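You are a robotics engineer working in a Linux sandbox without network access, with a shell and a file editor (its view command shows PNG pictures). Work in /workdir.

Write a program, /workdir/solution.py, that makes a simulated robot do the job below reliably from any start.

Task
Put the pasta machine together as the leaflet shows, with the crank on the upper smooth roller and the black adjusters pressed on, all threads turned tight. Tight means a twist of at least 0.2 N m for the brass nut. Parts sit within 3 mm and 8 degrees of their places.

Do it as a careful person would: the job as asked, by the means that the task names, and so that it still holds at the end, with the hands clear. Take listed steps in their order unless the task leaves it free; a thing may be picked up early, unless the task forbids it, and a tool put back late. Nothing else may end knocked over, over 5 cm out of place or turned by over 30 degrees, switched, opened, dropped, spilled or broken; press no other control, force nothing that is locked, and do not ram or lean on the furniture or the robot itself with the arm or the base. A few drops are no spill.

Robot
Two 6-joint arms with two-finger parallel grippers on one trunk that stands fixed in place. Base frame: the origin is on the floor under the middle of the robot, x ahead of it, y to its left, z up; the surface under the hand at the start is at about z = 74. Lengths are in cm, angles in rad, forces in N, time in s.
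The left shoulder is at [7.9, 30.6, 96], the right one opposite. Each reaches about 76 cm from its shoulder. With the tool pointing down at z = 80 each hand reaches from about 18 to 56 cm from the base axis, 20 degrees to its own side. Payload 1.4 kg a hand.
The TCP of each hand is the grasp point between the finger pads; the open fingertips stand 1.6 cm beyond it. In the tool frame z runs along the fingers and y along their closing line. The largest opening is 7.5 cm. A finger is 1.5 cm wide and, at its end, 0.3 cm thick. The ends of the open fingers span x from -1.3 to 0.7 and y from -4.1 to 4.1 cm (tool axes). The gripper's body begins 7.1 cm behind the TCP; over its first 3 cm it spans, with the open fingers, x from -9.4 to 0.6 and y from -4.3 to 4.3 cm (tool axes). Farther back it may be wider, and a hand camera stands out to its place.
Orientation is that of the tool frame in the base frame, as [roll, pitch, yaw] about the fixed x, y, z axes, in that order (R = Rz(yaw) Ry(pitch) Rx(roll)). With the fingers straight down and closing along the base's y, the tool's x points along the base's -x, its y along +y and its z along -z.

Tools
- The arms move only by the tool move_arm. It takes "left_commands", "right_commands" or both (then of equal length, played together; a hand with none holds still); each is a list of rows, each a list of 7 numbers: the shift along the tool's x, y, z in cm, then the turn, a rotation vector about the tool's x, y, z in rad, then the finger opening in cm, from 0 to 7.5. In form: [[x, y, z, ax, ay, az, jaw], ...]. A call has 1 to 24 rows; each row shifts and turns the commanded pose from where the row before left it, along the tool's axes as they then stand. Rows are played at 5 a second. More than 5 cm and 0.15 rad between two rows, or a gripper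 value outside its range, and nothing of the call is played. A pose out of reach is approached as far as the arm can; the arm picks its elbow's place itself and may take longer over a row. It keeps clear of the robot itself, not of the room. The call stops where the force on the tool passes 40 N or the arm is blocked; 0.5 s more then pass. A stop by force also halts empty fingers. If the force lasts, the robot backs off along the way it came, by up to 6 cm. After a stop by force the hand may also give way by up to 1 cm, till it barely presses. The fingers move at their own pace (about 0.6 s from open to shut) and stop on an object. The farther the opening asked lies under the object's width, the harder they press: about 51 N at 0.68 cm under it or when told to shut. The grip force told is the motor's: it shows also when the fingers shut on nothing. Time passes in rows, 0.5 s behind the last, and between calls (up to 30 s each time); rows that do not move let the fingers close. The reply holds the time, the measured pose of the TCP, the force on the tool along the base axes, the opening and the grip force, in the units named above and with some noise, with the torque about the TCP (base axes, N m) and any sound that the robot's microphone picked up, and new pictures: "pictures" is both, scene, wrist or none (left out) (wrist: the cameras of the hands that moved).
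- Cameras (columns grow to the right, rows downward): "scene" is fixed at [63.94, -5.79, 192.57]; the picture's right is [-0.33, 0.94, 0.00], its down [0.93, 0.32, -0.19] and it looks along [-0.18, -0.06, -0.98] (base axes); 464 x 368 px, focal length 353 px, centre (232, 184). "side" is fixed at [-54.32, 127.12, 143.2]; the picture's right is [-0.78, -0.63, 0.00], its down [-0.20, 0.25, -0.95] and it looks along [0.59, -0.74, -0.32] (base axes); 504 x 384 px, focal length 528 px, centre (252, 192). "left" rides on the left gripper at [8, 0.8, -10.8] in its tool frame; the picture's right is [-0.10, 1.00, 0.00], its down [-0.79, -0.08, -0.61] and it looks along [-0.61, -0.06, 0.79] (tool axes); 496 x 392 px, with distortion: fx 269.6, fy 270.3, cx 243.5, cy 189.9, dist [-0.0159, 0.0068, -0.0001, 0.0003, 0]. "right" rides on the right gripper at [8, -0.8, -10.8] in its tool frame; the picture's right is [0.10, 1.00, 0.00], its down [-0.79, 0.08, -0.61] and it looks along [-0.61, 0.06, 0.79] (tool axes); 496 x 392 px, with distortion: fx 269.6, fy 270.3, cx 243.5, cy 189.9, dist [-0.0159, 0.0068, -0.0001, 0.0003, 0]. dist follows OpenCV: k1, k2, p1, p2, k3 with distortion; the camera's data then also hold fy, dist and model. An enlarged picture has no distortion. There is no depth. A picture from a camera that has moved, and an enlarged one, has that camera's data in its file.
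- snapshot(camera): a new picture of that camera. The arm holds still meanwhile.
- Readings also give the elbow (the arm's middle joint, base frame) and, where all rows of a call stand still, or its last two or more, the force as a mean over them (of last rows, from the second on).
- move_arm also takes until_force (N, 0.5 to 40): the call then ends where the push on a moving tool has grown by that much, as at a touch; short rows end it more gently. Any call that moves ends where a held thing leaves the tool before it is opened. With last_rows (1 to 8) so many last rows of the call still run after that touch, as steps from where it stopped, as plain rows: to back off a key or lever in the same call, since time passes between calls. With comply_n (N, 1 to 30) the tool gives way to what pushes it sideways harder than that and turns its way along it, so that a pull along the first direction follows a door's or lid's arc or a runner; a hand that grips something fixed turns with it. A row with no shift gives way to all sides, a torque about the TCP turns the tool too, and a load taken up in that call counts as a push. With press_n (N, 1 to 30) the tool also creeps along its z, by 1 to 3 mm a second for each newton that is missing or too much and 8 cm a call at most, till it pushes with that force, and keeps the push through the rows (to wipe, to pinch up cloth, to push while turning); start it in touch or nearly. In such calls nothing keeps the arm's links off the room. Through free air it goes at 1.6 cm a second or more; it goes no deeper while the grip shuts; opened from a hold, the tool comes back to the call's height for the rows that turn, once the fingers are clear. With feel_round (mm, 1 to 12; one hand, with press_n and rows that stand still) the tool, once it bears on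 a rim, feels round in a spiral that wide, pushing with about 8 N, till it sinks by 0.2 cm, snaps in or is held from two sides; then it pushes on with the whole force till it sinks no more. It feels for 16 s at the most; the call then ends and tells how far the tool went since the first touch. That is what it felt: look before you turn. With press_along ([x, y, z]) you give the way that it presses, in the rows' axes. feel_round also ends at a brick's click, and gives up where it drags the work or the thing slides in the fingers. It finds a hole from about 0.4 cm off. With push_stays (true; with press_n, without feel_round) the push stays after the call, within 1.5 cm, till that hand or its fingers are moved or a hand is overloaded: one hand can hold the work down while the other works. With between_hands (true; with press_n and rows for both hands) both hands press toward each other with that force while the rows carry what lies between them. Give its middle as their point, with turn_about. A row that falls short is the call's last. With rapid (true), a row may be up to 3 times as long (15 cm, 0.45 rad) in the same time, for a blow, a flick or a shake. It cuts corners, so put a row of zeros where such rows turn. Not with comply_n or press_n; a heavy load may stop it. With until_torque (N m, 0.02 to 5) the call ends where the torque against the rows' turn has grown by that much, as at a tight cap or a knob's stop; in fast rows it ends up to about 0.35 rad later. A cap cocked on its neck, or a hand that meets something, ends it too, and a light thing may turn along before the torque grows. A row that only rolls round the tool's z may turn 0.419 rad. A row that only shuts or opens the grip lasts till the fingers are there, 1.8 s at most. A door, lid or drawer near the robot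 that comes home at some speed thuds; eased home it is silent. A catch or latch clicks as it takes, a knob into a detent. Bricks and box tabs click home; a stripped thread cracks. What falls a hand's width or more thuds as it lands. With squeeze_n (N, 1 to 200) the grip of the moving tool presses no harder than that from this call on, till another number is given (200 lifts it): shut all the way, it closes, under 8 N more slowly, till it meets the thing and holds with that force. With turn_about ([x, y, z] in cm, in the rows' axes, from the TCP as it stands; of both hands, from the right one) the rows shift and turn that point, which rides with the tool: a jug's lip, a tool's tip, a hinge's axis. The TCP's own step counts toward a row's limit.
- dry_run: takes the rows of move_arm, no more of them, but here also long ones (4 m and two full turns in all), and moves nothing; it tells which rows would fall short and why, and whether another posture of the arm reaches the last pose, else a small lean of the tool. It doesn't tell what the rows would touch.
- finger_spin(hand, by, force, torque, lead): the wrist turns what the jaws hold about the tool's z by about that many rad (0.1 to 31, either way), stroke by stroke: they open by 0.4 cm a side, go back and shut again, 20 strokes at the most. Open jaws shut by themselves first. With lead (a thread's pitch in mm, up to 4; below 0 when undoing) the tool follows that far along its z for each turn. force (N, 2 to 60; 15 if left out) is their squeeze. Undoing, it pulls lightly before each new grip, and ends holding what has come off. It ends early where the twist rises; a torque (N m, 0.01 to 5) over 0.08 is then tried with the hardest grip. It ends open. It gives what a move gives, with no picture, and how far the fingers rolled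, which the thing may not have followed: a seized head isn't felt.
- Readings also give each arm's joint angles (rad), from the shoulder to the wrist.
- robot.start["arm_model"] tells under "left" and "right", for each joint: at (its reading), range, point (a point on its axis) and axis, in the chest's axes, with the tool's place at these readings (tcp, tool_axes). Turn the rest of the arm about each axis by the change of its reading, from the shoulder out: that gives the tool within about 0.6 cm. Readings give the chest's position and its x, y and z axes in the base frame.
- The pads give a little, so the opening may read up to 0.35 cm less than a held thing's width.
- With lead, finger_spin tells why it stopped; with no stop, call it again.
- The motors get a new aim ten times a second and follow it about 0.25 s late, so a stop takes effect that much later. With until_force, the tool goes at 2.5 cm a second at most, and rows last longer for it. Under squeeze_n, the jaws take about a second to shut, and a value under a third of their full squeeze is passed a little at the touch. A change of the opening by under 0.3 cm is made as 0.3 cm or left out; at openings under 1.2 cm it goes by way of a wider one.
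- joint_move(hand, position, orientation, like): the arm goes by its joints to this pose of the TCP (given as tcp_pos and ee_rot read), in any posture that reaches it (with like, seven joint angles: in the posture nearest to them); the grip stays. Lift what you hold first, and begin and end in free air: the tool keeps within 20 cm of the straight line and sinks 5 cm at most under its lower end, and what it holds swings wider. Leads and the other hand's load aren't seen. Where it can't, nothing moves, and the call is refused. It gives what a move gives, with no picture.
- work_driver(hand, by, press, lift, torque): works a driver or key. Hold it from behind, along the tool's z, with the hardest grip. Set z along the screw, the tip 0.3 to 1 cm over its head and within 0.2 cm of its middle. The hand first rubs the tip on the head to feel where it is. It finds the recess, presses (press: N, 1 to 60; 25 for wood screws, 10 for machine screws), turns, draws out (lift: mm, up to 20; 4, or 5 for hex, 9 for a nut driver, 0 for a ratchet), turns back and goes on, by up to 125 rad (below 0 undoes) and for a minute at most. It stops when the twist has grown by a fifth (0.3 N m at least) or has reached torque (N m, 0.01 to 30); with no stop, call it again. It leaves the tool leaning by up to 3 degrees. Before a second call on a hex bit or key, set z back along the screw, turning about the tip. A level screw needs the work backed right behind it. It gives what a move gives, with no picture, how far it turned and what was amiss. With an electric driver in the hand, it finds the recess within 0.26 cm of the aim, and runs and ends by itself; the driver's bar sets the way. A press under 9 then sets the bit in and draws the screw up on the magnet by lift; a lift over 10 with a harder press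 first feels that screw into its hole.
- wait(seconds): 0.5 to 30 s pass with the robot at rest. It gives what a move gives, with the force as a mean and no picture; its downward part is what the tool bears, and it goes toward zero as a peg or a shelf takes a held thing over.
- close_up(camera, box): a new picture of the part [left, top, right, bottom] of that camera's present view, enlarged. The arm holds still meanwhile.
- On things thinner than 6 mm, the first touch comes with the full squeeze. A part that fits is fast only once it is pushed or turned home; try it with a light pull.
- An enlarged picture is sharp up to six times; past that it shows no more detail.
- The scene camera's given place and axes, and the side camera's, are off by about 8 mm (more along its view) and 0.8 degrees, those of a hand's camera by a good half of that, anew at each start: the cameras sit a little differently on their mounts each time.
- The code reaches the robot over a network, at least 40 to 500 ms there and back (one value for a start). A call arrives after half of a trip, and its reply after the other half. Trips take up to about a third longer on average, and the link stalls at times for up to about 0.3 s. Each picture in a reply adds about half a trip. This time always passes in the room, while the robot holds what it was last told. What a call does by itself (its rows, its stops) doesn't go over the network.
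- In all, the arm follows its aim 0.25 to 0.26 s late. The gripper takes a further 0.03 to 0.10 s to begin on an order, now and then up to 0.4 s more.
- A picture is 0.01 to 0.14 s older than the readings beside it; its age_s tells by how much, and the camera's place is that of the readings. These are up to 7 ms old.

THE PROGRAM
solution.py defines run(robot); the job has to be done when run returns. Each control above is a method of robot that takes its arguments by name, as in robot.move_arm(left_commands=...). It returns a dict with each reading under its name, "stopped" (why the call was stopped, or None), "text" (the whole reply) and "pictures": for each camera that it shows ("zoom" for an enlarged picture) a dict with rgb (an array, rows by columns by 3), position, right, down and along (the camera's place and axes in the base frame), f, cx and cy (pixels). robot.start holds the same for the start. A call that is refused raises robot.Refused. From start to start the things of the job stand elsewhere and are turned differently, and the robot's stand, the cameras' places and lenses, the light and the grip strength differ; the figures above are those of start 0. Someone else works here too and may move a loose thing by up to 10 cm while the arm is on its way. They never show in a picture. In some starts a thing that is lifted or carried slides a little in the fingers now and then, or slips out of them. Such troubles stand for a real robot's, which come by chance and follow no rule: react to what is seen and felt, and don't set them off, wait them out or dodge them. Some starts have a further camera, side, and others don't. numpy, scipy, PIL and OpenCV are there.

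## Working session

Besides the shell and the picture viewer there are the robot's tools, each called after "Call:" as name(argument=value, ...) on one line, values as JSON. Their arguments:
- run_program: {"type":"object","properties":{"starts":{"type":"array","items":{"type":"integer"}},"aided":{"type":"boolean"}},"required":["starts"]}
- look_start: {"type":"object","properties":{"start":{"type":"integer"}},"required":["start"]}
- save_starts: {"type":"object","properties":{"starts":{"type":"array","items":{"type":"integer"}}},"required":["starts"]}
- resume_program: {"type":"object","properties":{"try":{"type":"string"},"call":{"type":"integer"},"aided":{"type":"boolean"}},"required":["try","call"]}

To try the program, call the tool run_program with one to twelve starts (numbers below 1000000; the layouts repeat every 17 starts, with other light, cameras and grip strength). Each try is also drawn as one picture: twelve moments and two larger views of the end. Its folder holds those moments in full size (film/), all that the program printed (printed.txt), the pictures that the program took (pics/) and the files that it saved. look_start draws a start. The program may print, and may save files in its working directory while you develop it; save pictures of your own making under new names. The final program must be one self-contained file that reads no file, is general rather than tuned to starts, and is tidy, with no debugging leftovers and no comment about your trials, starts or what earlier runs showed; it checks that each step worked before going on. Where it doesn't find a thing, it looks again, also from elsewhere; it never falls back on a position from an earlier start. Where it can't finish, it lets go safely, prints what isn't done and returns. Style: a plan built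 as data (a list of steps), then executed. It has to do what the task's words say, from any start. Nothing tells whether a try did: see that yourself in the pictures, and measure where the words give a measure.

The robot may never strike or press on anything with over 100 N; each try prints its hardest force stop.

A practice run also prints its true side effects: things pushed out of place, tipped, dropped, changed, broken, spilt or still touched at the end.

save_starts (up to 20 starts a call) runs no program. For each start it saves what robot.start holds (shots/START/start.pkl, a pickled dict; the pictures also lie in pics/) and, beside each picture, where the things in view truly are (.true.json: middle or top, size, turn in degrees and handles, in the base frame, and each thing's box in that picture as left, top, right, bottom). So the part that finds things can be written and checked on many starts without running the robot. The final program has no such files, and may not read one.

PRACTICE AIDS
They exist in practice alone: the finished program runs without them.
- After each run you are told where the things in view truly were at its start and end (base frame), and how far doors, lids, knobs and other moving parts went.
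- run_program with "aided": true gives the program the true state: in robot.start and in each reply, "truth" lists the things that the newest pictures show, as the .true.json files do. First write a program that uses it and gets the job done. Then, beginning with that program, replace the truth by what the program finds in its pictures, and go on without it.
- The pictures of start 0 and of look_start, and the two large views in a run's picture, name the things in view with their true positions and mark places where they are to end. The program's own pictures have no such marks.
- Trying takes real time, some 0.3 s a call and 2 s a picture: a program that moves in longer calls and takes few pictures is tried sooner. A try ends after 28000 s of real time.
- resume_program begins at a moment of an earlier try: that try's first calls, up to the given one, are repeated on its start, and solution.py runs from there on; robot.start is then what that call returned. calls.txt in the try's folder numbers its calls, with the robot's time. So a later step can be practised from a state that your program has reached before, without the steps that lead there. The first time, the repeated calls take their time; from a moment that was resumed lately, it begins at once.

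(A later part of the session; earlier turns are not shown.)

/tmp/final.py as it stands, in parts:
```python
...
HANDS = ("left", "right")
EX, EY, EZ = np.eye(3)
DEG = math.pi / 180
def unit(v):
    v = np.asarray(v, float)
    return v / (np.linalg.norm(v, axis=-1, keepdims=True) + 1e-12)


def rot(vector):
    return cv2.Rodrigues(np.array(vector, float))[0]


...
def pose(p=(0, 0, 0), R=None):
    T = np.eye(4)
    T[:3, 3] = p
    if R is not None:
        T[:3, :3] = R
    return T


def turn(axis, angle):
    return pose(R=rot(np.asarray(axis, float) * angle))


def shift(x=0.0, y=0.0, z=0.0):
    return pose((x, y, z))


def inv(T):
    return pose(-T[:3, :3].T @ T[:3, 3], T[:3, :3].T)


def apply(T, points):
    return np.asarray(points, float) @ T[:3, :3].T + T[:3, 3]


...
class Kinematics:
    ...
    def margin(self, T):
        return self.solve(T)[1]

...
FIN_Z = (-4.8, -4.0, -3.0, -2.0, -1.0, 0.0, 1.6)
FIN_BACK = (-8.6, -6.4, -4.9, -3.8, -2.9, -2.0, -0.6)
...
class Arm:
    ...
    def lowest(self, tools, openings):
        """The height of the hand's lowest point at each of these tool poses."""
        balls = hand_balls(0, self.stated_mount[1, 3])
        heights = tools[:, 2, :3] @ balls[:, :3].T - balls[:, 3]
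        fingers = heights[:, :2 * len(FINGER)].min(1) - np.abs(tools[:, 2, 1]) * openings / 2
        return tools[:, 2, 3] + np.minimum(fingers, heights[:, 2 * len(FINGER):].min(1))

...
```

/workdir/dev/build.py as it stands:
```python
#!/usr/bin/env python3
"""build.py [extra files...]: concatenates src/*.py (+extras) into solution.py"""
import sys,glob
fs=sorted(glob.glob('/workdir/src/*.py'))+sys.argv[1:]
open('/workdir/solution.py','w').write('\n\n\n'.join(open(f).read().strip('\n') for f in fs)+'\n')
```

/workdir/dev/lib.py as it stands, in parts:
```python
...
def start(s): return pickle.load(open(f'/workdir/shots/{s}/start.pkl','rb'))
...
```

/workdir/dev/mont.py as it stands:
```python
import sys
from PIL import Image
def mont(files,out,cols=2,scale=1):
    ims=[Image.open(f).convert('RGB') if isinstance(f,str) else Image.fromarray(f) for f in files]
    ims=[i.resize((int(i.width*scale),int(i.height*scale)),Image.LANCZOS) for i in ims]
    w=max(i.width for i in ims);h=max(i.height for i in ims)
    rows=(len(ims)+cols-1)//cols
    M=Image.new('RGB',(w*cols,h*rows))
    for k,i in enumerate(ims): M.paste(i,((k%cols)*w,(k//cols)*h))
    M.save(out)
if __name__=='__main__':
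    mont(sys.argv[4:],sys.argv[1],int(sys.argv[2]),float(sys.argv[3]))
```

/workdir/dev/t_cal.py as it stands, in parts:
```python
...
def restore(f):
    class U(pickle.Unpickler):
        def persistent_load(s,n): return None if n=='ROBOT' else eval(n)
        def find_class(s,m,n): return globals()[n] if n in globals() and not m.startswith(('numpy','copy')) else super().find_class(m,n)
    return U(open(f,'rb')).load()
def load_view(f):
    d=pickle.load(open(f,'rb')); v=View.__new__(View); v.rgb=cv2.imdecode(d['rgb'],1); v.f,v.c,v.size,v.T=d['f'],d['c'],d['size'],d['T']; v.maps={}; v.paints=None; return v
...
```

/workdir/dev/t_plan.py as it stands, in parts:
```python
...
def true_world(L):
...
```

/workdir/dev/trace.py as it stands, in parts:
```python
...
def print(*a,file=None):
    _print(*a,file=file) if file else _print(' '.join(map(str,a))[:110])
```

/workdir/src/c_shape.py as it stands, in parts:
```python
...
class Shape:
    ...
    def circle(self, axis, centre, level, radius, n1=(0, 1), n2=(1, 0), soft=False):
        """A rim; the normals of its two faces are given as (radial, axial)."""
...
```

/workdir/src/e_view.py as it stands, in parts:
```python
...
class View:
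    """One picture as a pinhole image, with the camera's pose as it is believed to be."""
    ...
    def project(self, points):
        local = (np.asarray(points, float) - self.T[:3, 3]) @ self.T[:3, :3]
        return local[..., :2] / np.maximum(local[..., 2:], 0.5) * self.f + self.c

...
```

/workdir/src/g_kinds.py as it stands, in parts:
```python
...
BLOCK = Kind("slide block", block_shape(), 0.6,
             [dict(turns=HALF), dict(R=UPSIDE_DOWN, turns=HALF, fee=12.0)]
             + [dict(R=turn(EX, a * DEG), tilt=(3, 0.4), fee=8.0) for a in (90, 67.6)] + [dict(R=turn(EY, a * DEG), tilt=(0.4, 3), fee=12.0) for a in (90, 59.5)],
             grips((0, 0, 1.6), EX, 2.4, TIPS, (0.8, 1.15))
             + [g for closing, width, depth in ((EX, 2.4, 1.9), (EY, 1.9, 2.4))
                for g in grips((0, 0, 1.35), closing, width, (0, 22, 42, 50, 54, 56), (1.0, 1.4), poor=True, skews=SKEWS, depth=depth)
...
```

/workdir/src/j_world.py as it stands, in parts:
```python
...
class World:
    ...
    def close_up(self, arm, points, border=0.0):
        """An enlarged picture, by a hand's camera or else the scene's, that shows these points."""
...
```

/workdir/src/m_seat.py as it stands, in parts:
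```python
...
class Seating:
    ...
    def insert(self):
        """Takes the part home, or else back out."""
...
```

```bash
cd /workdir; cat dev/t_plan.py | head -40; cat dev/t_bite.py | head -50; cat src/d_tool.py; sed -n 1,87p src/b_kin.py
```

```text
from lib import *
import os
import lib; lib.trace=lambda *a: None
cv2.setNumThreads(1)
class Fake:
    def __init__(s): s.start=start(0)
found=pickle.load(open('data/found.pkl','rb'))
EDGE=[-69,-50,-57,-51,-53,-64,-53,-64,-54,-55,-53.5,-64,-49.5,-58,-58.5,-55,-55]
def true_world(L):
    w=World(Fake()); K={k.name:k for k in KIT}; e=EDGE[L]; w.outline=np.array([(24,e),(24,e+121),(85,e+121),(85,e)],np.float32)
    for a in w.arms.values(): a.read=a.kin.solve(parking_poses(a)[0])[0][0]
    add=lambda k,T: w.things.append(Thing(Sighting(k,T,spread(.1,1),1)))
    for t in truth(L):
        n=t['name']
        if 'base' in n: w.calibration.machine=true_pose(t); w.has_machine=True
        elif 'crank' in n: add(CRANK,pz(*t['centre'],t['yaw'])@shift(-4,-2.75,0)@turn(EX,QUARTER))
        elif 'nut' not in n:
            T=true_pose(t)
            if 'bar' in n: T=pz(*t['centre'],t['yaw'])@shift(z=-1.1)
            add(K[n],T)
    for n,T,_ in found[L+17]:
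        if 'rack' in n or n in('adjuster','brass nut'): add(K[n],moved(T,(0,0,74-apply(T,K[n].shape.corners)[:,2].min())))
    for t in w.things: t.T=moved(t.T,(float(os.environ.get("DX",0)),0,0)); t.examined=True
    w.calibration.machine=moved(w.machine,(float(os.environ.get("DX",0)),0,0))
    return w
def sim(L):
    w=true_world(L); t0=time.time(); out=['%d'%L]; hand={}
    def pick_(world,arm,thing,T,grip):
        hand['t']=thing; out.append('%s%s%.0f%s'%(thing.kind.name.split()[-1][:2],arm.hand[0].upper(),math.degrees(math.acos(-(T@grip.T)[2,2])),'p'*grip.poor)); return True
    def put_(world,arm,T): hand['t'].T=T; out[-1]+='~'
    lib.pick=pick_; lib.put_down=put_; lib.use=lambda w,a:a; lib.look_over_table=lambda w:None; lib.search_closely=lambda *a:None
    def slide(w): w.calibration.machine=w.berth; out.append('berth%s'%w.berth[:2,3].round().tolist()); w.berth=None
    lib.slide_base=slide; lib.learn_arms=lambda *a:None
    try:
        bring_base_near(w); gather(w); out.append('|')
        for s in SEATS[:int(os.environ.get("N",99))]:
            try: arm,T=fetch(w,s); hand['t'].seat=inv(w.machine)@T; out[-1]=out[-1][2:] if not out[-2].endswith('~') else out[-1]
            except Trouble as e:
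                out.append('FAIL(%s %s)'%(e,[t.centre[:2].round().astype(int).tolist() for t in w.loose(s.kind)]))
                if w.loose(s.kind): w.loose(s.kind)[0].seat=s.T
from t_plan import *
w=true_world(13); arm=w.arms['right']; root=arm.kin.root
def cloud(kind):
    P=kind.shape.surface(0.09); S=Solids([(kind.shape,np.eye(4))]); return P
def firm(P,T,width,d):
    L=apply(inv(T@shift(d[0],0,d[1])),P)
    L=L[(L[:,2]<1.55)&(L[:,0]<0.6)&(L[:,0]>np.interp(L[:,2],FIN_Z,FIN_BACK)+.05)]
    if len(L)<5: return False
    a,b=L[L[:,1]>L[:,1].max()-.07],L[L[:,1]<L[:,1].min()+.07]
    span=np.ptp(L[:,1])
    c=np.argmax(np.abs(T[:2,1]))
    if min(np.abs(apply(T@shift(d[0],0,d[1]),k)[:,c]).max() for k in (a,b))<width/2-.06: return False
    return np.linalg.norm(a[::2,None,::2]-b[None,::2,::2],axis=2).min()<span*math.tan(22*DEG)
def tol(P,T,width):
    best=-1
    for m in (0,.1,.2,.3,.4,.5,.6,.7):
        if not all(firm(P,T,width,(m*math.cos(a),m*math.sin(a))) for a in np.arange(8)*math.pi/4): break
        best=m
    return best
rs=np.arange(60,78,.2)
def reach(G):
    best=0
    for yaw in range(0,360,6):
        Ts=np.array([moved(turn(EZ,yaw*DEG)@G,(root[0]+r,root[1],74)) for r in rs]); ok=arm.kin.margin(Ts)>.02
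        if ok.any(): best=max(best,rs[ok].max())
    return best
if __name__=='__main__':
  P=cloud(BLOCK); S=Solids([(BLOCK.shape,np.eye(4))])
  for closing,width,depth in ((EX,2.4,1.9),(EY,1.9,2.4)):
    for bank,pitch in ((0,54),(0,56),(12,56),(20,56),(25,56),(31,56)):
        row=[]
        for z in (1.15,1.3,1.45,1.6,1.75):
          for back in (.6,.8,1.0,1.2,1.4):
            g=grips((0,0,z),closing,width,(pitch,),(back,),poor=True,banks=(bank,),depth=depth)[0]
            low=arm.lowest(g.T[None],np.array([g.width+g.slack]))[0]
            if low>.08 and g.room(S)>-.1: row.append((tol(P,g.T,width),round(reach(g.T),1),z,back,round(low,2)))
        front=[r for r in row if not any(o[0]>=r[0] and o[1]>=r[1] and o[:2]!=r[:2] for o in row)]
        g=grips((0,0,1.75 if bank else 1.6),closing,width,(54,),(1.4,),poor=True,banks=(bank,),depth=depth)[0]
        print('now',tol(P,g.T,width),width,bank,pitch,' '.join('t%.1f r%.1f(z%.2f b%.1f l%.2f)'%r for r in sorted(front)[::-1][:3]),flush=True)
# ---------------------------------------------------------------- the gripper

FIN_Z = (-4.8, -4.0, -3.0, -2.0, -1.0, 0.0, 1.6)
FIN_BACK = (-8.6, -6.4, -4.9, -3.8, -2.9, -2.0, -0.6)
FIN_THICK = (2.9, 2.4, 1.9, 1.35, 0.85, 0.5, 0.3)
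FIN_FRONT, WIDEST, LINK_RADIUS = 0.65, 7.5, 4.8


def finger_balls():
    """Balls (x, y, z, radius) that fill one finger, with its inner face at y = 0."""
    balls = []
    for z in (1.45, 0.95, 0.35, -0.35, -1.15, -2.05, -3.05, -4.2):
        radius = np.interp(z, FIN_Z, FIN_THICK) / 2
        front, back = FIN_FRONT - radius, np.interp(z, FIN_Z, FIN_BACK) + radius
        balls += [(x, radius, z, radius) for x in np.linspace(back, front, 1 + math.ceil((front - back) / max(0.6, 1.5 * radius)))]
    return np.array(balls)


FINGER = finger_balls()
PALM = np.array([(x, y, -7.2, 1.45) for x in np.linspace(-8.3, -0.6, 5) for y in np.linspace(-3.2, 3.2, 4)]
                + [(-4.4, 0, -10.5, 3.3), (-4.4, 0, -13.5, 3.4), (-4.4, 0, -16.6, 3.9)] + [(x, 0, -12.3, 1.0) for x in (0, 2, 4, 6)])
WRIST = Shape().block((-8.6, -0.2), (-4.2, 4.2), (-26, -8.3)).block((-0.2, 10), (-2, 2), (-13.6, -10.4)).finish()


def hand_shape(opening):
    """The gripper as it hides things from its own camera."""
    s = Shape().block((-9.4, 0.6), (-4.4, 4.4), (-8.3, -6.1))
    levels = (1.7, 0.8, 0.0, -1.0, -2.0, -3.0, -4.0, -6.2)
    for front, rear in zip(levels, levels[1:]):
        for side in (-1, 1):
            across = side * (opening / 2 - 0.08), side * (opening / 2 + np.interp(rear, FIN_Z, FIN_THICK) + 0.1)
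            s.block((np.interp(rear, FIN_Z, FIN_BACK), FIN_FRONT + 0.1), across, (rear, front))
    return s.finish()


def limb(a, b):
    """Shape and pose of the link between two joints."""
    shape = Shape().rod(2, (0, 0), -4, np.linalg.norm(b - a) + 4, LINK_RADIUS).finish()
    return shape, pose(a, Rotation.align_vectors([b - a], [EZ])[0].as_matrix())


def hand_balls(opening, camera_y=0.0):
    right = FINGER + (0, opening / 2, 0, 0)
    return np.vstack([right, right * (1, -1, 1, 1), PALM, (8.5, camera_y, -11.8, 1.55)])
# ---------------------------------------------------------------- arm kinematics

class Kinematics:
    """Closed-form model of one arm: swivel, shoulder, elbow, wrist pitch, wrist roll, tool spin."""

    UPPER, FORE, FORE_BEND = 26.4, math.hypot(24.5, 6.0), math.atan2(24.5, 6.0)
    OUTSET, NECK, REACH, CRANK, STRAIGHTEST = 2.0, 7.4, 16.63, 4.4, 0.4
    HOME = np.diag([-1.0, 1.0, -1.0])

    def __init__(self, start, hand):
        model = start["arm_model"][hand]
        chest = np.array(start["chest position"], float)
        self.root = np.array([model["point"][0][0], model["point"][0][1], model["point"][1][2]]) + chest
        self.side = -1.0 if hand == "left" else 1.0
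        self.limits = np.array([model["range"][i] for i in (0, 1, 3, 4, 5, 6)])
        self.least = np.where(np.arange(6) == 2, self.STRAIGHTEST, self.limits[:, 0])

    def solve(self, T):
        """Joint angles (n, 6), the margin to the nearest limit in rad, and elbow and wrist points."""
        T = np.asarray(T).reshape(-1, 4, 4)
        R = T[:, :3, :3]
        centre = T[:, :3, 3] - self.REACH * R[:, :, 2] - self.CRANK * R[:, :, 0] - self.root
        swivel = np.arctan2(centre[:, 1], centre[:, 0])
        c, s = np.cos(swivel)[:, None], np.sin(swivel)[:, None]
        B = R @ self.HOME
        M0, M1, M2 = c * B[:, 0] + s * B[:, 1], c * B[:, 1] - s * B[:, 0], B[:, 2]
        pitch = np.arctan2(M0[:, 2], M2[:, 2])
        roll = -np.arcsin(np.clip(M1[:, 2], -1, 1))
        spin = np.arctan2(M1[:, 0], M1[:, 1])
        r = np.hypot(centre[:, 0], centre[:, 1]) - self.OUTSET + self.NECK * np.sin(pitch)
        z = centre[:, 2] + self.NECK * np.cos(pitch)
        span = np.hypot(r, z)
        cos = (span ** 2 - self.UPPER ** 2 - self.FORE ** 2) / (2 * self.UPPER * self.FORE)
        bend = np.arccos(np.clip(cos, -1, 1))
        shoulder = np.arctan2(r, z) - np.arctan2(self.FORE * np.sin(bend), self.UPPER + self.FORE * np.cos(bend))
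        elbow = bend - self.FORE_BEND + math.pi / 2
        q = np.stack([self.side * swivel, shoulder, elbow, pitch - shoulder - elbow + math.pi,
                      math.pi / 2 - self.side * roll, -self.side * spin], 1)
        margin = np.minimum(q - self.limits[:, 0], self.limits[:, 1] - q).min(1)
        margin = np.minimum(margin, np.where(cos < 1, bend - 0.25, -0.25 - (span - self.UPPER - self.FORE) / 10))
        out = np.concatenate([c, s, 0 * c], 1)
        joint = lambda radius, height: self.root + (radius[:, None] + self.OUTSET) * out + height[:, None] * EZ
        points = np.stack([joint(self.UPPER * np.sin(shoulder), self.UPPER * np.cos(shoulder)), joint(r, z),
                           centre + self.root], 1)
        return q, margin, points

    def margin(self, T):
        return self.solve(T)[1]

    def chain(self, q):
        """The tool's pose, and a point on each joint's axis and the axis."""
        pitch = q[1] + q[2] + q[3] - math.pi
        fore = q[1] + q[2] - math.pi / 2 + self.FORE_BEND
        swivel = rot(EZ * self.side * q[0])
        out, across = swivel[:, 0], swivel[:, 1]
        shoulder = self.root + self.OUTSET * out
        elbow = shoulder + self.UPPER * (math.sin(q[1]) * out + math.cos(q[1]) * EZ)
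        wrist = elbow + self.FORE * (math.sin(fore) * out + math.cos(fore) * EZ)
        neck = swivel @ rot(EY * pitch)
        centre = wrist - self.NECK * neck[:, 2]
        R = neck @ rot(EX * self.side * (math.pi / 2 - q[4])) @ rot(-EZ * self.side * q[5]) @ self.HOME
        axes = np.array([self.side * EZ, across, across, across, -self.side * neck[:, 0], self.side * R[:, 2]])
        T = pose(centre + self.REACH * R[:, 2] + self.CRANK * R[:, 0], R)
        return T, np.array([self.root, shoulder, elbow, wrist, centre, centre]), axes

    def forward(self, q):
        return self.chain(q)[0]

    def jacobian(self, q, point):
        """Shift of a point that rides on the tool, and the turn, per rad of each joint (6 x 6)."""
        _, origins, axes = self.chain(q)
        return np.vstack([np.cross(axes, point - origins).T, axes.T])

    def holding_torque(self, q):
        """What the motors give to carry the arm's own weight, in N m."""
        T, origins, axes = self.chain(q)
        masses = ((1, 1.2, (origins[1] + origins[2]) / 2), (2, 0.85, (origins[2] + origins[3]) / 2), (3, 0.45, origins[3]),
                  (4, 0.4, origins[4]), (5, 0.7, apply(T, (-self.CRANK, 0, -10))))
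        return sum((np.arange(6) <= link) * np.cross(axes, at - origins)[:, 2] * mass * 0.0981 for link, mass, at in masses)


def read_pose(reply, hand):
    return pose(reply[hand + "_tcp_pos"], Rotation.from_euler("xyz", reply[hand + "_ee_rot"]).as_matrix())


def read_joints(reply, hand):
    return np.array(reply[hand + "_joint angles"], float)[[0, 1, 3, 4, 5, 6]]
```

```bash
cd /workdir; sed -n 470,481p runs/055_start115/calls.txt; cat > /tmp/x.py <<'E'
def main(robot):
    w=robot.start['right_grip_width']; print('width',w,robot.start['right_tcp_pos'],robot.start['right_ee_rot'])
    def shot(n):
        r=robot.close_up(camera='right',box=[190,130,330,241]); cv2.imwrite('s%02d.png'%n,r['pictures']['zoom']['rgb'][:,:,::-1])
    r=robot.snapshot(camera='right'); cv2.imwrite('whole.png',r['pictures']['right']['rgb'][:,:,::-1])
    shot(0); n=1
    while w>1.2:
        w-=0.31
        r=robot.move_arm(right_commands=[[0,0,0,0,0,0,w]]*2); print(n,round(w,2),r['right_grip_width'],r['right_finger_force'],r['stopped']); shot(n); n+=1
E
python3 dev/build.py dev/trace.py /tmp/x.py
```

```text
470 920.7 s move_arm
471 922.9 s move_arm
472 923.1 s close_up
473 925.4 s move_arm
474 926.4 s move_arm
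475 928.7 s move_arm
476 929.8 s move_arm
477 931.4 s move_arm
478 933.1 s wait
479 934.1 s move_arm
480 935.4 s move_arm
481 938.2 s move_arm
```

Call:
resume_program(try="055_start115", call=476)

```text
start 115: the program ran to its end; ended at 940 s after 16 calls; force stops 0; side effects: pm block2 is still touched; picture: runs/056_start115/film.png
truly, at the start (base frame, cm): machine base middle [54.6, 2.0, 80.6], turned -92.0 degrees; smooth roller middle [43.8, 32.3, 76.6], turned -90.0 degrees; ribbed roller middle [50.3, 32.3, 76.6], turned -90.0 degrees; smooth roller middle [56.8, 32.2, 76.6], turned -90.0 degrees; ribbed roller middle [37.3, 32.3, 76.6], turned -90.0 degrees; slide block middle [65.9, 9.2, 75.0], turned 172.0 degrees; slide block middle [70.5, 4.7, 75.0], turned -74.0 degrees; side frame middle [65.0, -22.4, 79.9], turned -73.0 degrees; top bar middle [46.1, -22.3, 76.3], turned -112.0 degrees; slide block middle [73.2, -5.1, 75.0], turned 149.0 degrees; slide block middle [67.8, -8.7, 75.0], turned 178.0 degrees; side frame middle [67.1, -29.1, 79.9], turned -73.0 degrees; top bar middle [36.0, -36.0, 75.1], turned 4.0 degrees; gear guard middle [68.3, 20.3, 79.4], turned 149.0 degrees; crank handle middle [39.6, 5.6, 75.0], turned -114.0 degrees; brass nut middle [49.9, -35.5, 74.9], turned -47.0 degrees
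truly, at the end (base frame, cm): machine base middle [43.5, 2.6, 80.6], turned -92.0 degrees; smooth roller middle [47.0, 0.1, 79.5], turned -92.0 degrees; ribbed roller middle [39.9, 0.4, 79.5], turned -92.0 degrees; smooth roller middle [46.9, 0.1, 82.1], turned -92.0 degrees; ribbed roller middle [40.0, 0.4, 82.1], turned -92.0 degrees; slide block middle [47.2, 8.9, 83.6], turned -92.0 degrees; slide block middle [53.3, 56.3, 74.9], turned 69.0 degrees; side frame middle [43.7, 9.1, 80.3], turned -92.0 degrees; top bar middle [46.1, -22.3, 76.3], turned -112.0 degrees; slide block middle [73.5, -4.8, 75.2], turned 147.0 degrees; slide block middle [46.7, -7.6, 83.6], turned 87.0 degrees; side frame middle [43.2, -7.5, 80.3], turned -92.0 degrees; top bar middle [36.0, -36.0, 75.1], turned 4.0 degrees; gear guard middle [68.3, 20.3, 79.4], turned 149.0 degrees; crank handle middle [47.7, -47.2, 75.0], turned 149.0 degrees; brass nut middle [49.9, -35.5, 74.9], turned -47.0 degrees
width 3.11 [72.22, -5.13, 76.09] [2.384, 0.777, 2.215]
1 2.8 2.8 0.1 None
2 2.49 2.49 0.1 None
3 2.18 2.21 0.1 None
4 1.87 1.88 5.8 stopped in row 2 (right hand): the held thing left the tool; the commanded pose is now the mea
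5 1.56 1.46 4.1 stopped in row 2 (right hand): the held thing left the tool; the commanded pose is now the mea
6 1.25 1.37 10.4 None
7 0.94 1.32 29.0 None
```

```bash
cd /workdir; python3 dev/mont.py /tmp/v.jpg 3 0.9 runs/056_start115/whole.png runs/056_start115/s0*.png
```

```text
(no output)
```

View /tmp/v.jpg

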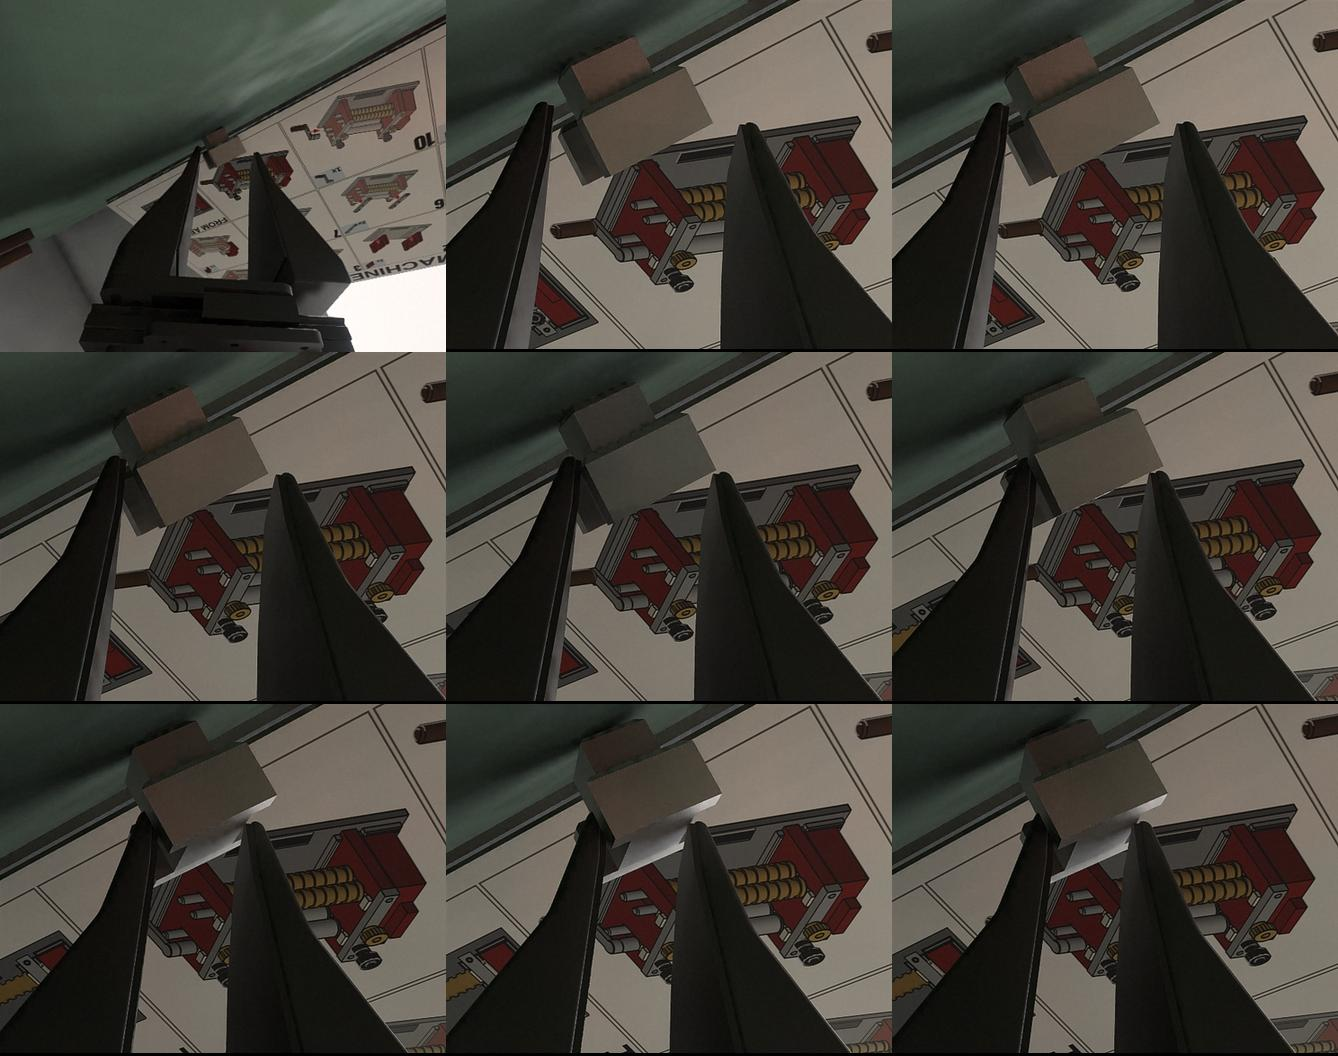

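```bash
cd /workdir/dev; time python3 t_bite.py; python3 - <<'E'
from t_plan import *
w=true_world(13); arm=w.arms['right']; print(arm.kin.limits, arm.kin.root)
w=restore=None
E
```

```text
now 0.7 2.4 0 54 t0.7 r71.0(z1.75 b1.4 l1.08) t0.7 r71.0(z1.60 b1.4 l0.93) t0.7 r71.0(z1.45 b1.4 l0.78)
now 0.7 2.4 0 56 t0.7 r71.6(z1.75 b1.4 l0.53) t0.7 r71.6(z1.60 b1.4 l0.38) t0.7 r71.6(z1.45 b1.4 l0.23)
now 0.5 2.4 12 56 t0.7 r72.0(z1.60 b1.4 l0.54) t0.7 r72.0(z1.45 b1.4 l0.39) t0.7 r72.0(z1.30 b1.4 l0.24)
now 0.3 2.4 20 56 t0.7 r72.6(z1.30 b1.4 l0.13)
now 0.2 2.4 25 56 t0.6 r72.6(z1.60 b1.0 l0.10) t0.5 r73.0(z1.45 b1.4 l0.15)
now 0.1 2.4 31 56 t0.3 r73.2(z1.75 b1.0 l0.12) t0.2 r73.6(z1.60 b1.4 l0.16)
now 0.5 1.9 0 54 t0.7 r71.0(z1.30 b1.4 l0.63) t0.7 r71.0(z1.15 b1.4 l0.48)
now 0.5 1.9 0 56 t0.7 r71.6(z1.30 b1.4 l0.08)
now 0.2 1.9 12 56 t0.7 r72.0(z1.15 b1.4 l0.09)
now 0.1 1.9 20 56 t0.5 r72.2(z1.45 b1.0 l0.16) t0.4 r72.6(z1.30 b1.4 l0.22)
now 0 1.9 25 56 t0.3 r73.0(z1.30 b1.4 l0.11)
now -1 1.9 31 56 t0.1 r73.6(z1.45 b1.4 l0.14)
[[-2.583  3.019]
 [-1.536  2.059]
 [ 0.035  3.054]
 [-1.536  1.536]
 [ 0.035  3.107]
 [-2.059  2.059]] [  5.99 -30.    96.  ]
real	0m14.080s
user	0m14.073s
sys	0m0.144s
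```

```bash
cd /workdir; cat src/h_calib.py; sed -n 1,186p src/c_shape.py | grep -n "def \|^class "
```

```text
# ---------------------------------------------------------------- what the readings get wrong

STIFFNESS = np.array([80.0, 80.0, 80.0, 12.0, 10.0, 10.0])
PLAY_TORQUE = np.array([0.25, 0.25, 0.25, 0.08, 0.08, 0.08])


def skew(v):
    return np.cross(np.eye(3), v)


class Calibration:
    """Kalman filter for the machine's pose, the cameras' mounts and each joint's offset, play and flex."""

    SCENE, MACHINE = slice(0, 6), slice(6, 12)
    TERMS = ("offset", "mount", "play", "flex", "drift")
    DRIFT = np.array([0.8, 1.0, 1.0, 1.5, 1.5, 1.5]) * 1e-3

    def __init__(self, level):
        self.machine = shift(z=level)
        self.x = np.zeros(12 + 12 * len(self.TERMS))
        sd = np.zeros(len(self.x))
        sd[self.SCENE] = (0.8, 0.8, 1.6, DEG, DEG, DEG)
        sd[self.MACHINE] = (3, 3, 0.3, 0.05 * DEG, 0.05 * DEG, 6 * DEG)
        self.at = {(hand, term): slice(12 + 6 * (len(self.TERMS) * i + k), 18 + 6 * (len(self.TERMS) * i + k))
                   for i, hand in enumerate(HANDS) for k, term in enumerate(self.TERMS)}
        for hand in HANDS:
            sd[self.at[hand, "offset"]] = 0.025
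            sd[self.at[hand, "mount"]] = (0.35, 0.35, 0.45, 0.4 * DEG, 0.4 * DEG, 0.4 * DEG)
            self.x[self.at[hand, "play"]] = np.array([2.5, 1.5, 1.0, 1.0, 2.0, 1.0]) * 1e-3
            sd[self.at[hand, "play"]] = 1.2e-3
            self.x[self.at[hand, "flex"]] = np.array([0.4, 0.7, 0.5, 3.0, 1.5, 1.5]) * 1e-3
            sd[self.at[hand, "flex"]] = np.array([0.3, 0.3, 0.3, 1.5, 1.5, 1.5]) * 1e-3
            sd[self.at[hand, "drift"]] = self.DRIFT
        self.P = np.diag(sd ** 2)
        self.posture = dict.fromkeys(HANDS, np.zeros(6))

    @property
    def level(self):
        return self.machine[2, 3]

    def error(self, hand, torque):
        """True joint angles less the read ones."""
        term = lambda name: self.x[self.at[hand, name]]
        return term("offset") + term("drift") - term("play") * np.tanh(torque / PLAY_TORQUE) - term("flex") * torque

    def mount(self, hand, stated):
        return nudge(stated, self.x[self.at[hand, "mount"]])

    def scene(self, stated):
        return nudge(stated, self.x[self.SCENE])

    def loosen(self, sideways, degrees):
        """The machine may have moved on the table."""
        self.P[self.MACHINE, self.MACHINE] += spread((sideways, sideways, 0), (0, 0, degrees))

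    def unsettle(self, hand):
        """The arm's errors in this posture may be larger than usual, or the machine may have been nudged."""
        at = self.at[hand, "drift"]
        self.P[at, at] += np.diag((3 * self.DRIFT) ** 2)
        self.loosen(0.4, 1.5)

    def move_on(self, hand, q):
        """Errors that belong to one posture fade as the arm leaves it."""
        keep = math.exp(-np.linalg.norm(q - self.posture[hand]) / 0.8)
        at = self.at[hand, "drift"]
        self.x[at] *= keep
        self.P[at] *= keep
        self.P[:, at] *= keep
        self.P[at, at] += np.diag((1 - keep ** 2) * self.DRIFT ** 2)
        self.posture[hand] = q

    def against_machine(self, camera):
        H = np.zeros((6, len(self.x)))
        H[:, self.MACHINE] = -np.eye(6)
        H[:3, 9:12] = skew(camera[:3, 3] - self.machine[:3, 3])
        return H

    def scene_rows(self, camera):
        """How the camera's pose against the machine depends on the state, and the noise on it."""
        H = self.against_machine(camera)
        H[:, self.SCENE] = np.eye(6)
        return H, spread(0.03, 0.01)

    def hand_rows(self, hand, kin, q, torque, camera):
        H, J = self.against_machine(camera), kin.jacobian(q, camera[:3, 3])
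        H[:, self.at[hand, "offset"]] = H[:, self.at[hand, "drift"]] = J
        H[:, self.at[hand, "play"]] = -J * np.tanh(torque / PLAY_TORQUE)
        H[:, self.at[hand, "flex"]] = -J * torque
        H[:, self.at[hand, "mount"]] = np.kron(np.eye(2), kin.forward(q)[:3, :3])
        return H, J @ J.T * 0.4e-3 ** 2 + spread(0.012, 0.04)

    def expect(self, rows):
        H, noise = rows
        return H @ self.P @ H.T + noise

    def doubt(self, arm):
        """How far off, in cm, the machine may lie from where the arm's camera expects it."""
        S = self.expect(self.hand_rows(arm.hand, arm.kin, arm.q, arm.torque, arm.camera))
        A = np.hstack([-np.eye(3), skew(self.machine[:3, 3] - arm.camera[:3, 3])])
        return math.sqrt(np.linalg.eigvalsh(A @ S @ A.T).max())

    def adopt(self, other):
        self.machine, self.x, self.P = other.machine, other.x, other.P

    def absorb(self, rows, camera):
        """Takes in the result of a fit whose camera started from expect(rows)."""
        S = self.expect(rows)
        K = np.linalg.solve(S, rows[0] @ self.P).T
        self.x += K @ camera.offset
        self.P -= K @ (S - camera.cov) @ K.T
        self.P = (self.P + self.P.T) / 2
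        self.machine = nudge(self.machine, self.x[self.MACHINE])
        self.x[self.MACHINE] = 0
7:class Shape:
10:    def __init__(self, spacing=0.2):
14:    def tint(self, paint, x=0.0, y=0.0, z=0.0):
20:    def block(self, x, y, z):
25:    def line(self, a, b, n1, n2, count=None, soft=False):
34:    def prism(self, axis, outline, low, high, caps=(True, True), sides=True, soft=False):
48:    def box(self, x, y, z, **which):
52:    def stake(self, x, y, z, bevel):
61:    def circle(self, axis, centre, level, radius, n1=(0, 1), n2=(1, 0), soft=False):
72:    def rod(self, axis, centre, low, high, radius, rims=(True, True), outline=True, bevel=0.0):
85:    def hole(self, axis, centre, level, radius, sign=1):
88:    def finish(self):
105:    def surface(self, spacing):
117:    def contour(self, eye):
136:class Solids:
139:    def __init__(self, placed):
146:    def hidden(self, eye, points, slack=0.12):
170:    def distance(self, points, within=4.0):
```

```bash
cd /workdir; cat > /tmp/fing.py <<'E'
import sys; sys.path.insert(0,'/workdir/dev')
import os; os.chdir('/workdir/dev')
from t_cal import *
ims=[]
for run,st in (('055_start115',342),('055_start112',None),('055_start114',None),('055_start117',None)):
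  for hand in HANDS:
    sts=sorted(int(f.split('_')[-1][:-4]) for f in glob.glob(f'../runs/{run}/state_*.pkl')); w=restore(f'../runs/{run}/state_{st or sts[12]}.pkl')
    arm=w.arms[hand]
    L=[l.split() for l in open(f'../runs/{run}/log.txt') if f' sight {hand} ' in l]
    c=int(L[3][0][1:]); d=pickle.load(open(f'../runs/{run}/ov/{c:04d}_machine.pkl','rb')); v=load_view(f'../runs/{run}/ov/{c:04d}_machine.pkl')
    p=pickle.load(open('/workdir/shots/0/start.pkl','rb')) if 0 else None
    lens=arm.lens; v=View(lens,arm.mount); im=cv2.resize(lens['rgb'],None,fx=5,fy=5,interpolation=cv2.INTER_CUBIC)
    for T,col in ((arm.mount,(255,0,0)),(arm.stated_mount,(0,255,255))):
        v.T=T
        for s in (-1,1):
            for q in v.project(np.array([(x,s*y,z) for x,y,z in [(.65,3.75,z) for z in np.linspace(-1,1.6,10)]+[(x,3.75,1.6) for x in np.linspace(-.6,.65,5)]])): cv2.circle(im,(int((q[0]*5+2)*8),int((q[1]*5+2)*8)),12,col,-1,cv2.LINE_AA,3)
    v.T=arm.mount; row=[]
    for s in (-1,1):
        q=(v.project(np.array((0,s*3.75,1.0)))*5).astype(int); row.append(im[q[1]-150:q[1]+150,q[0]-100:q[0]+100])
    ims.append(np.hstack(row)); print(run,hand,w.calibration.x[w.calibration.at[hand,'mount']][:3].round(2),np.sqrt(np.diag(w.calibration.P)[w.calibration.at[hand,'mount']])[:3].round(2))
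cv2.imwrite('/tmp/v.jpg',np.vstack([np.hstack(ims[:4]),np.hstack(ims[4:])])[:,:,::-1])
E
python3 /tmp/fing.py; sed -n 21,60p src/e_view.py
```

```text
055_start115 left [-0.41  0.24  0.11] [0.03 0.08 0.06]
055_start115 right [ 0.15 -0.32  0.17] [0.03 0.09 0.06]
055_start112 left [ 0.42 -0.   -0.33] [0.03 0.09 0.05]
055_start112 right [ 0.33 -0.47 -0.18] [0.03 0.09 0.05]
055_start114 left [-0.26 -0.22  0.01] [0.04 0.09 0.06]
055_start114 right [-0.55  0.19  0.44] [0.03 0.08 0.07]
055_start117 left [-0.61  0.37  0.4 ] [0.03 0.08 0.05]
055_start117 right [-0.02  0.36 -0.16] [0.04 0.09 0.05]
class View:
    """One picture as a pinhole image, with the camera's pose as it is believed to be."""

    BINS = 12

    def __init__(self, picture, T=None):
        self.rgb = np.ascontiguousarray(picture["rgb"][:, :, :3])
        self.f = np.array([picture["f"], picture.get("fy", picture["f"])], float)
        self.c = np.array([picture["cx"], picture["cy"]], float) - 0.5
        if np.any(picture.get("dist", 0)):
            K = np.array([[self.f[0], 0, self.c[0]], [0, self.f[1], self.c[1]], [0, 0, 1]])
            self.rgb = cv2.undistort(self.rgb, K, np.array(picture["dist"], float))
        self.size = np.array(self.rgb.shape[1::-1])
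        self.stated = camera_pose(picture)
        self.T = self.stated if T is None else T
        self.maps, self.paints, self.changed = {}, None, np.False_

    @property
    def tones(self):
        if "tones" not in self.maps:
            r, g, b = cv2.split(np.log(cv2.GaussianBlur(self.rgb.astype(np.float32), (0, 0), 0.8) + 14))
            self.maps["tones"] = cv2.merge([(r + g + b) / 3, 1.3 * (r - g), 0.7 * ((r + g) / 2 - b)])
        return self.maps["tones"]

    def crop(self, point, radius, most=math.inf):
        """The part of the picture round a point, shrunk to at most `most` pixels per cm."""
        scale, middle = self.scale(point), self.project(point)
        low = np.clip(np.round(middle - radius * scale), 0, self.size - 16).astype(int)
        high = np.clip(np.round(middle + radius * scale), low + 16, self.size).astype(int)
        part = copy.copy(self)
        part.size = np.maximum(np.round((high - low) * min(1.0, most / scale)), 8).astype(int)
        factor = part.size / (high - low)
        cut = lambda image: cv2.resize(image[low[1]:high[1], low[0]:high[0]], tuple(part.size), interpolation=cv2.INTER_AREA)
        part.rgb, part.maps = cut(self.rgb), {}
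        part.paints = None if self.paints is None else np.array([cut(layer) for layer in self.paints])
        part.f, part.c = self.f * factor, (self.c - low + 0.5) * factor - 0.5
        return part

    def project(self, points):
        local = (np.asarray(points, float) - self.T[:3, 3]) @ self.T[:3, :3]
```

View /tmp/v.jpg

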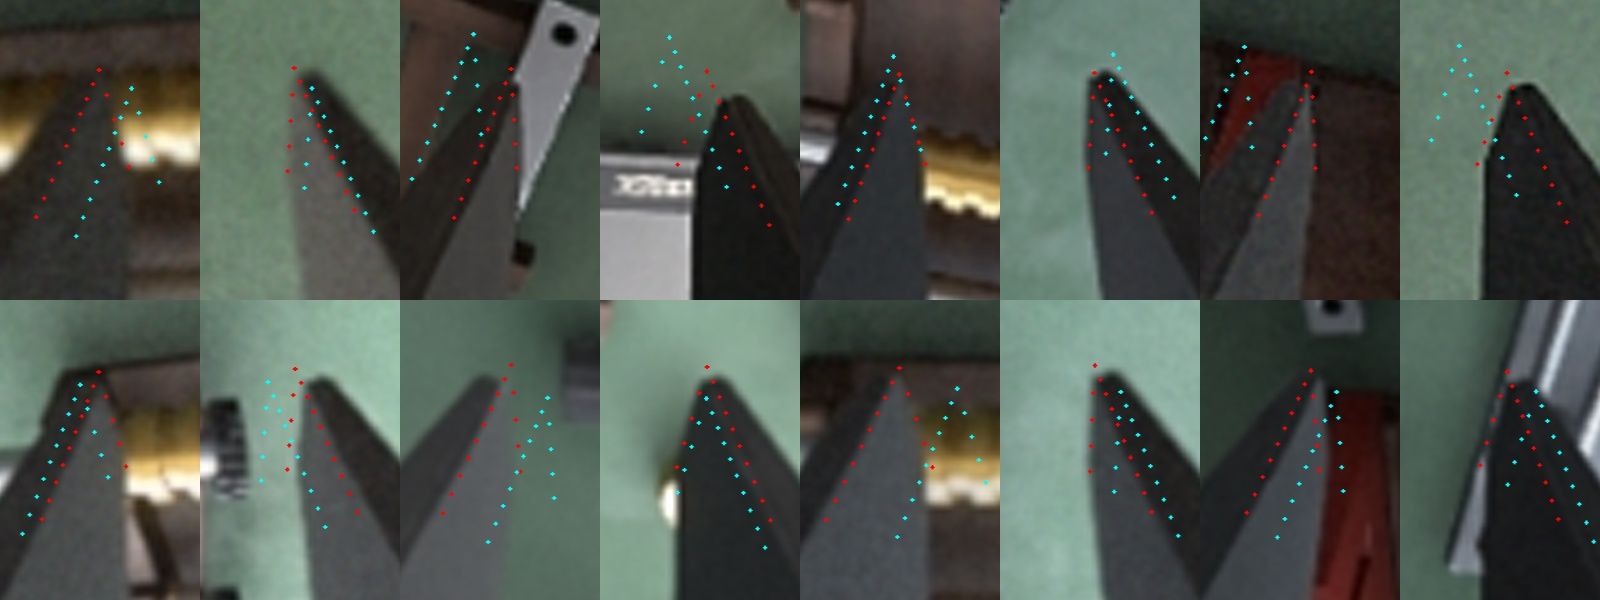

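```bash
cd /workdir/dev; cat > t_bite2.py <<'E'
from t_plan import *
w=true_world(13); arm=w.arms['right']; root=arm.kin.root
def boxes(B,s=0.1):
    P=[]
    for b in B:
        g=[np.linspace(a,c,1+math.ceil((c-a)/s)) for a,c in b]
        Q=np.stack(np.meshgrid(*g),-1).reshape(-1,3); on=sum((Q[:,k]==b[k][0])|(Q[:,k]==b[k][1]) for k in range(3))>0
        P.append(Q[on])
    return np.vstack(P)
CLOUD=boxes([((-.7,.7),(-.6,.6),(0,1)),((-1.2,1.2),(-.6,.6),(1,2)),((.72,1.2),(-.95,.95),(.95,2)),((-1.2,-.72),(-.95,.95),(.95,2))])
def outside(L):
    return np.maximum.reduce([L[:,2]-1.6,L[:,0]-.65,(np.interp(L[:,2],FIN_Z,FIN_BACK)-L[:,0])*.75,(L[:,2]-1.6+L[:,0]-.65+.15)*.7])
COS=math.cos(22*DEG)
def holds(L):
    L=L.copy(); turned=0
    for step in range(22):
        o=outside(L); A,B=L[o<0],L[o<.16]
        if len(A)<5: return 0
        cs=[]
        for s in (1,-1):
            top=(s*A[:,1]).max(); C=A[s*A[:,1]>top-.035]; more=B[(s*B[:,1]).argmax()]; n=np.array([0,s,0.])
            slope=(s*more[1]-top)/.16
            if slope>.3:
                c=A[(s*A[:,1]).argmax()]; d=np.array([1.,0,0]) if c[0]-.65>c[2]-1.6 else np.array([0,0,1.]); n=unit(n-min(slope,1.5)*d)
            cs.append((C[::1+len(C)//25],n))
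        (a,na),(b,nb)=cs; D=a[:,None]-b; span=D[...,1].max(); D/=np.linalg.norm(D,axis=2,keepdims=True)+1e-9
        if span<1.0: return 0
        q=np.minimum(D@na,-D@nb); i,j=np.unravel_index(q.argmax(),q.shape)
        if q[i,j]>COS: return 1 if turned<25 else .6
        mid=(a[i]+b[j])/2; tq=np.cross(a[i]-mid,-na)+np.cross(b[j]-mid,-nb); f=-(na+nb)
        L=(L-mid)@rot(unit(tq+1e-9)*3*DEG).T+mid+.08*f*(1,0,1); turned+=3
    return 0
RING=[(math.cos(a),math.sin(a)) for a in np.arange(6)*math.pi/3]
def tol(T,P=CLOUD):
    L=apply(inv(T),P)
    if not holds(L): return -1
    for m in (.12,.24,.36,.48):
        if not all(holds(L+(m*c,0,m*s)) for c,s in RING): return m-.12
    return .48
rs=np.arange(66,76,.15); yaws=np.arange(0,180,6)
def reach(G):
    Ts=np.array([turn(EZ,y*DEG)@G for y in np.concatenate([yaws,yaws+180])]); out=np.zeros(len(Ts))
    front=np.flatnonzero(Ts[:,0,2]>.4)
    All=np.repeat(Ts[front][:,None],len(rs),1); All[:,:,:3,3]+=np.stack([root[0]+rs,root[1]+0*rs,74+0*rs],1)
    ok=(arm.kin.margin(All.reshape(-1,4,4))>.02).reshape(len(front),-1); out[front]=(ok*rs).max(1)
    return np.maximum(out[:len(yaws)],out[len(yaws):])
def make(closing,shy,z,skew,bank,pitch,back):
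    sq=pose((0,0,z),np.array([np.cross(closing,-EZ),closing,-EZ]).T)@shift(x=shy)
    return sq@turn(EZ,skew*DEG)@turn(EX,bank*DEG)@turn(EY,-pitch*DEG)@shift(z=-back)
if __name__=='__main__':
    c=int(sys.argv[1]); closing,width=((EX,2.4),(EY,1.9))[c]; out=[]
    for shy,z,skew,bank,pitch,back in itertools.product((0,.3,.6,.9,1.2),(1.2,1.35,1.5,1.65),(-32,-22,-11,0,11,22,32),(-31,-20,-12,0,12,20,31),(54,56,58),(.8,1.1,1.4)):
        T=make(closing,shy,z,skew,bank,pitch,back)
        if arm.lowest(T[None],np.array([width+1.3]))[0]<.08: continue
        r=reach(T)
        if r.max()<70.5: continue
        t=tol(T)
        if t>=0: out.append(((c,shy,z,skew,bank,pitch,back),t,r))
    pickle.dump(out,open(f'/tmp/bite{c}.pkl','wb'))
E
(time python3 t_bite2.py 0) 2>&1 | grep real & (time python3 t_bite2.py 1) 2>&1 | grep real; wait
python3 - <<'E'
from t_bite2 import *
G=pickle.load(open('/tmp/bite0.pkl','rb'))+pickle.load(open('/tmp/bite1.pkl','rb')); print(len(G))
R=np.array([g[2] for g in G]); t=np.array([g[1] for g in G])
now=[]
for g in BLOCK.grips:
    if g.poor and g.T[2,2]<0 and arm.lowest(g.T[None],np.array([g.width+g.slack]))[0]>.05:
        r=reach(g.T)
        if r.max()>69: now.append((tol(g.T),r))
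Rn=np.array([g[1] for g in now]); tn=np.array([g[0] for g in now])
for m in (0,.12,.24,.36,.47): 
    print('now',m,' '.join('%.1f'%x for x in Rn[tn>=m-.001].max(0)[::2]) if (tn>=m-.001).any() else '')
    print('new',m,' '.join('%.1f'%x for x in R[t>=m-.001].max(0)[::2]))
for k in range(0,30,2):
    print(yaws[k],[(G[i][0],round(R[i,k],1)) for m in (.24,.36) for i in [np.where(t>=m-.001,R[:,k],0).argmax()]])
E
```

```text
real	0m18.692s
real	0m29.211s
4244Traceback (most recent call last):
  File "<stdin>", line 7, in <module>
  File "/workdir/dev/t_bite2.py", line 45, in reach
    ok=(arm.kin.margin(All.reshape(-1,4,4))>.02).reshape(len(front),-1); out[front]=(ok*rs).max(1)
ValueError: cannot reshape array of size 0 into shape (0,newaxis)
```

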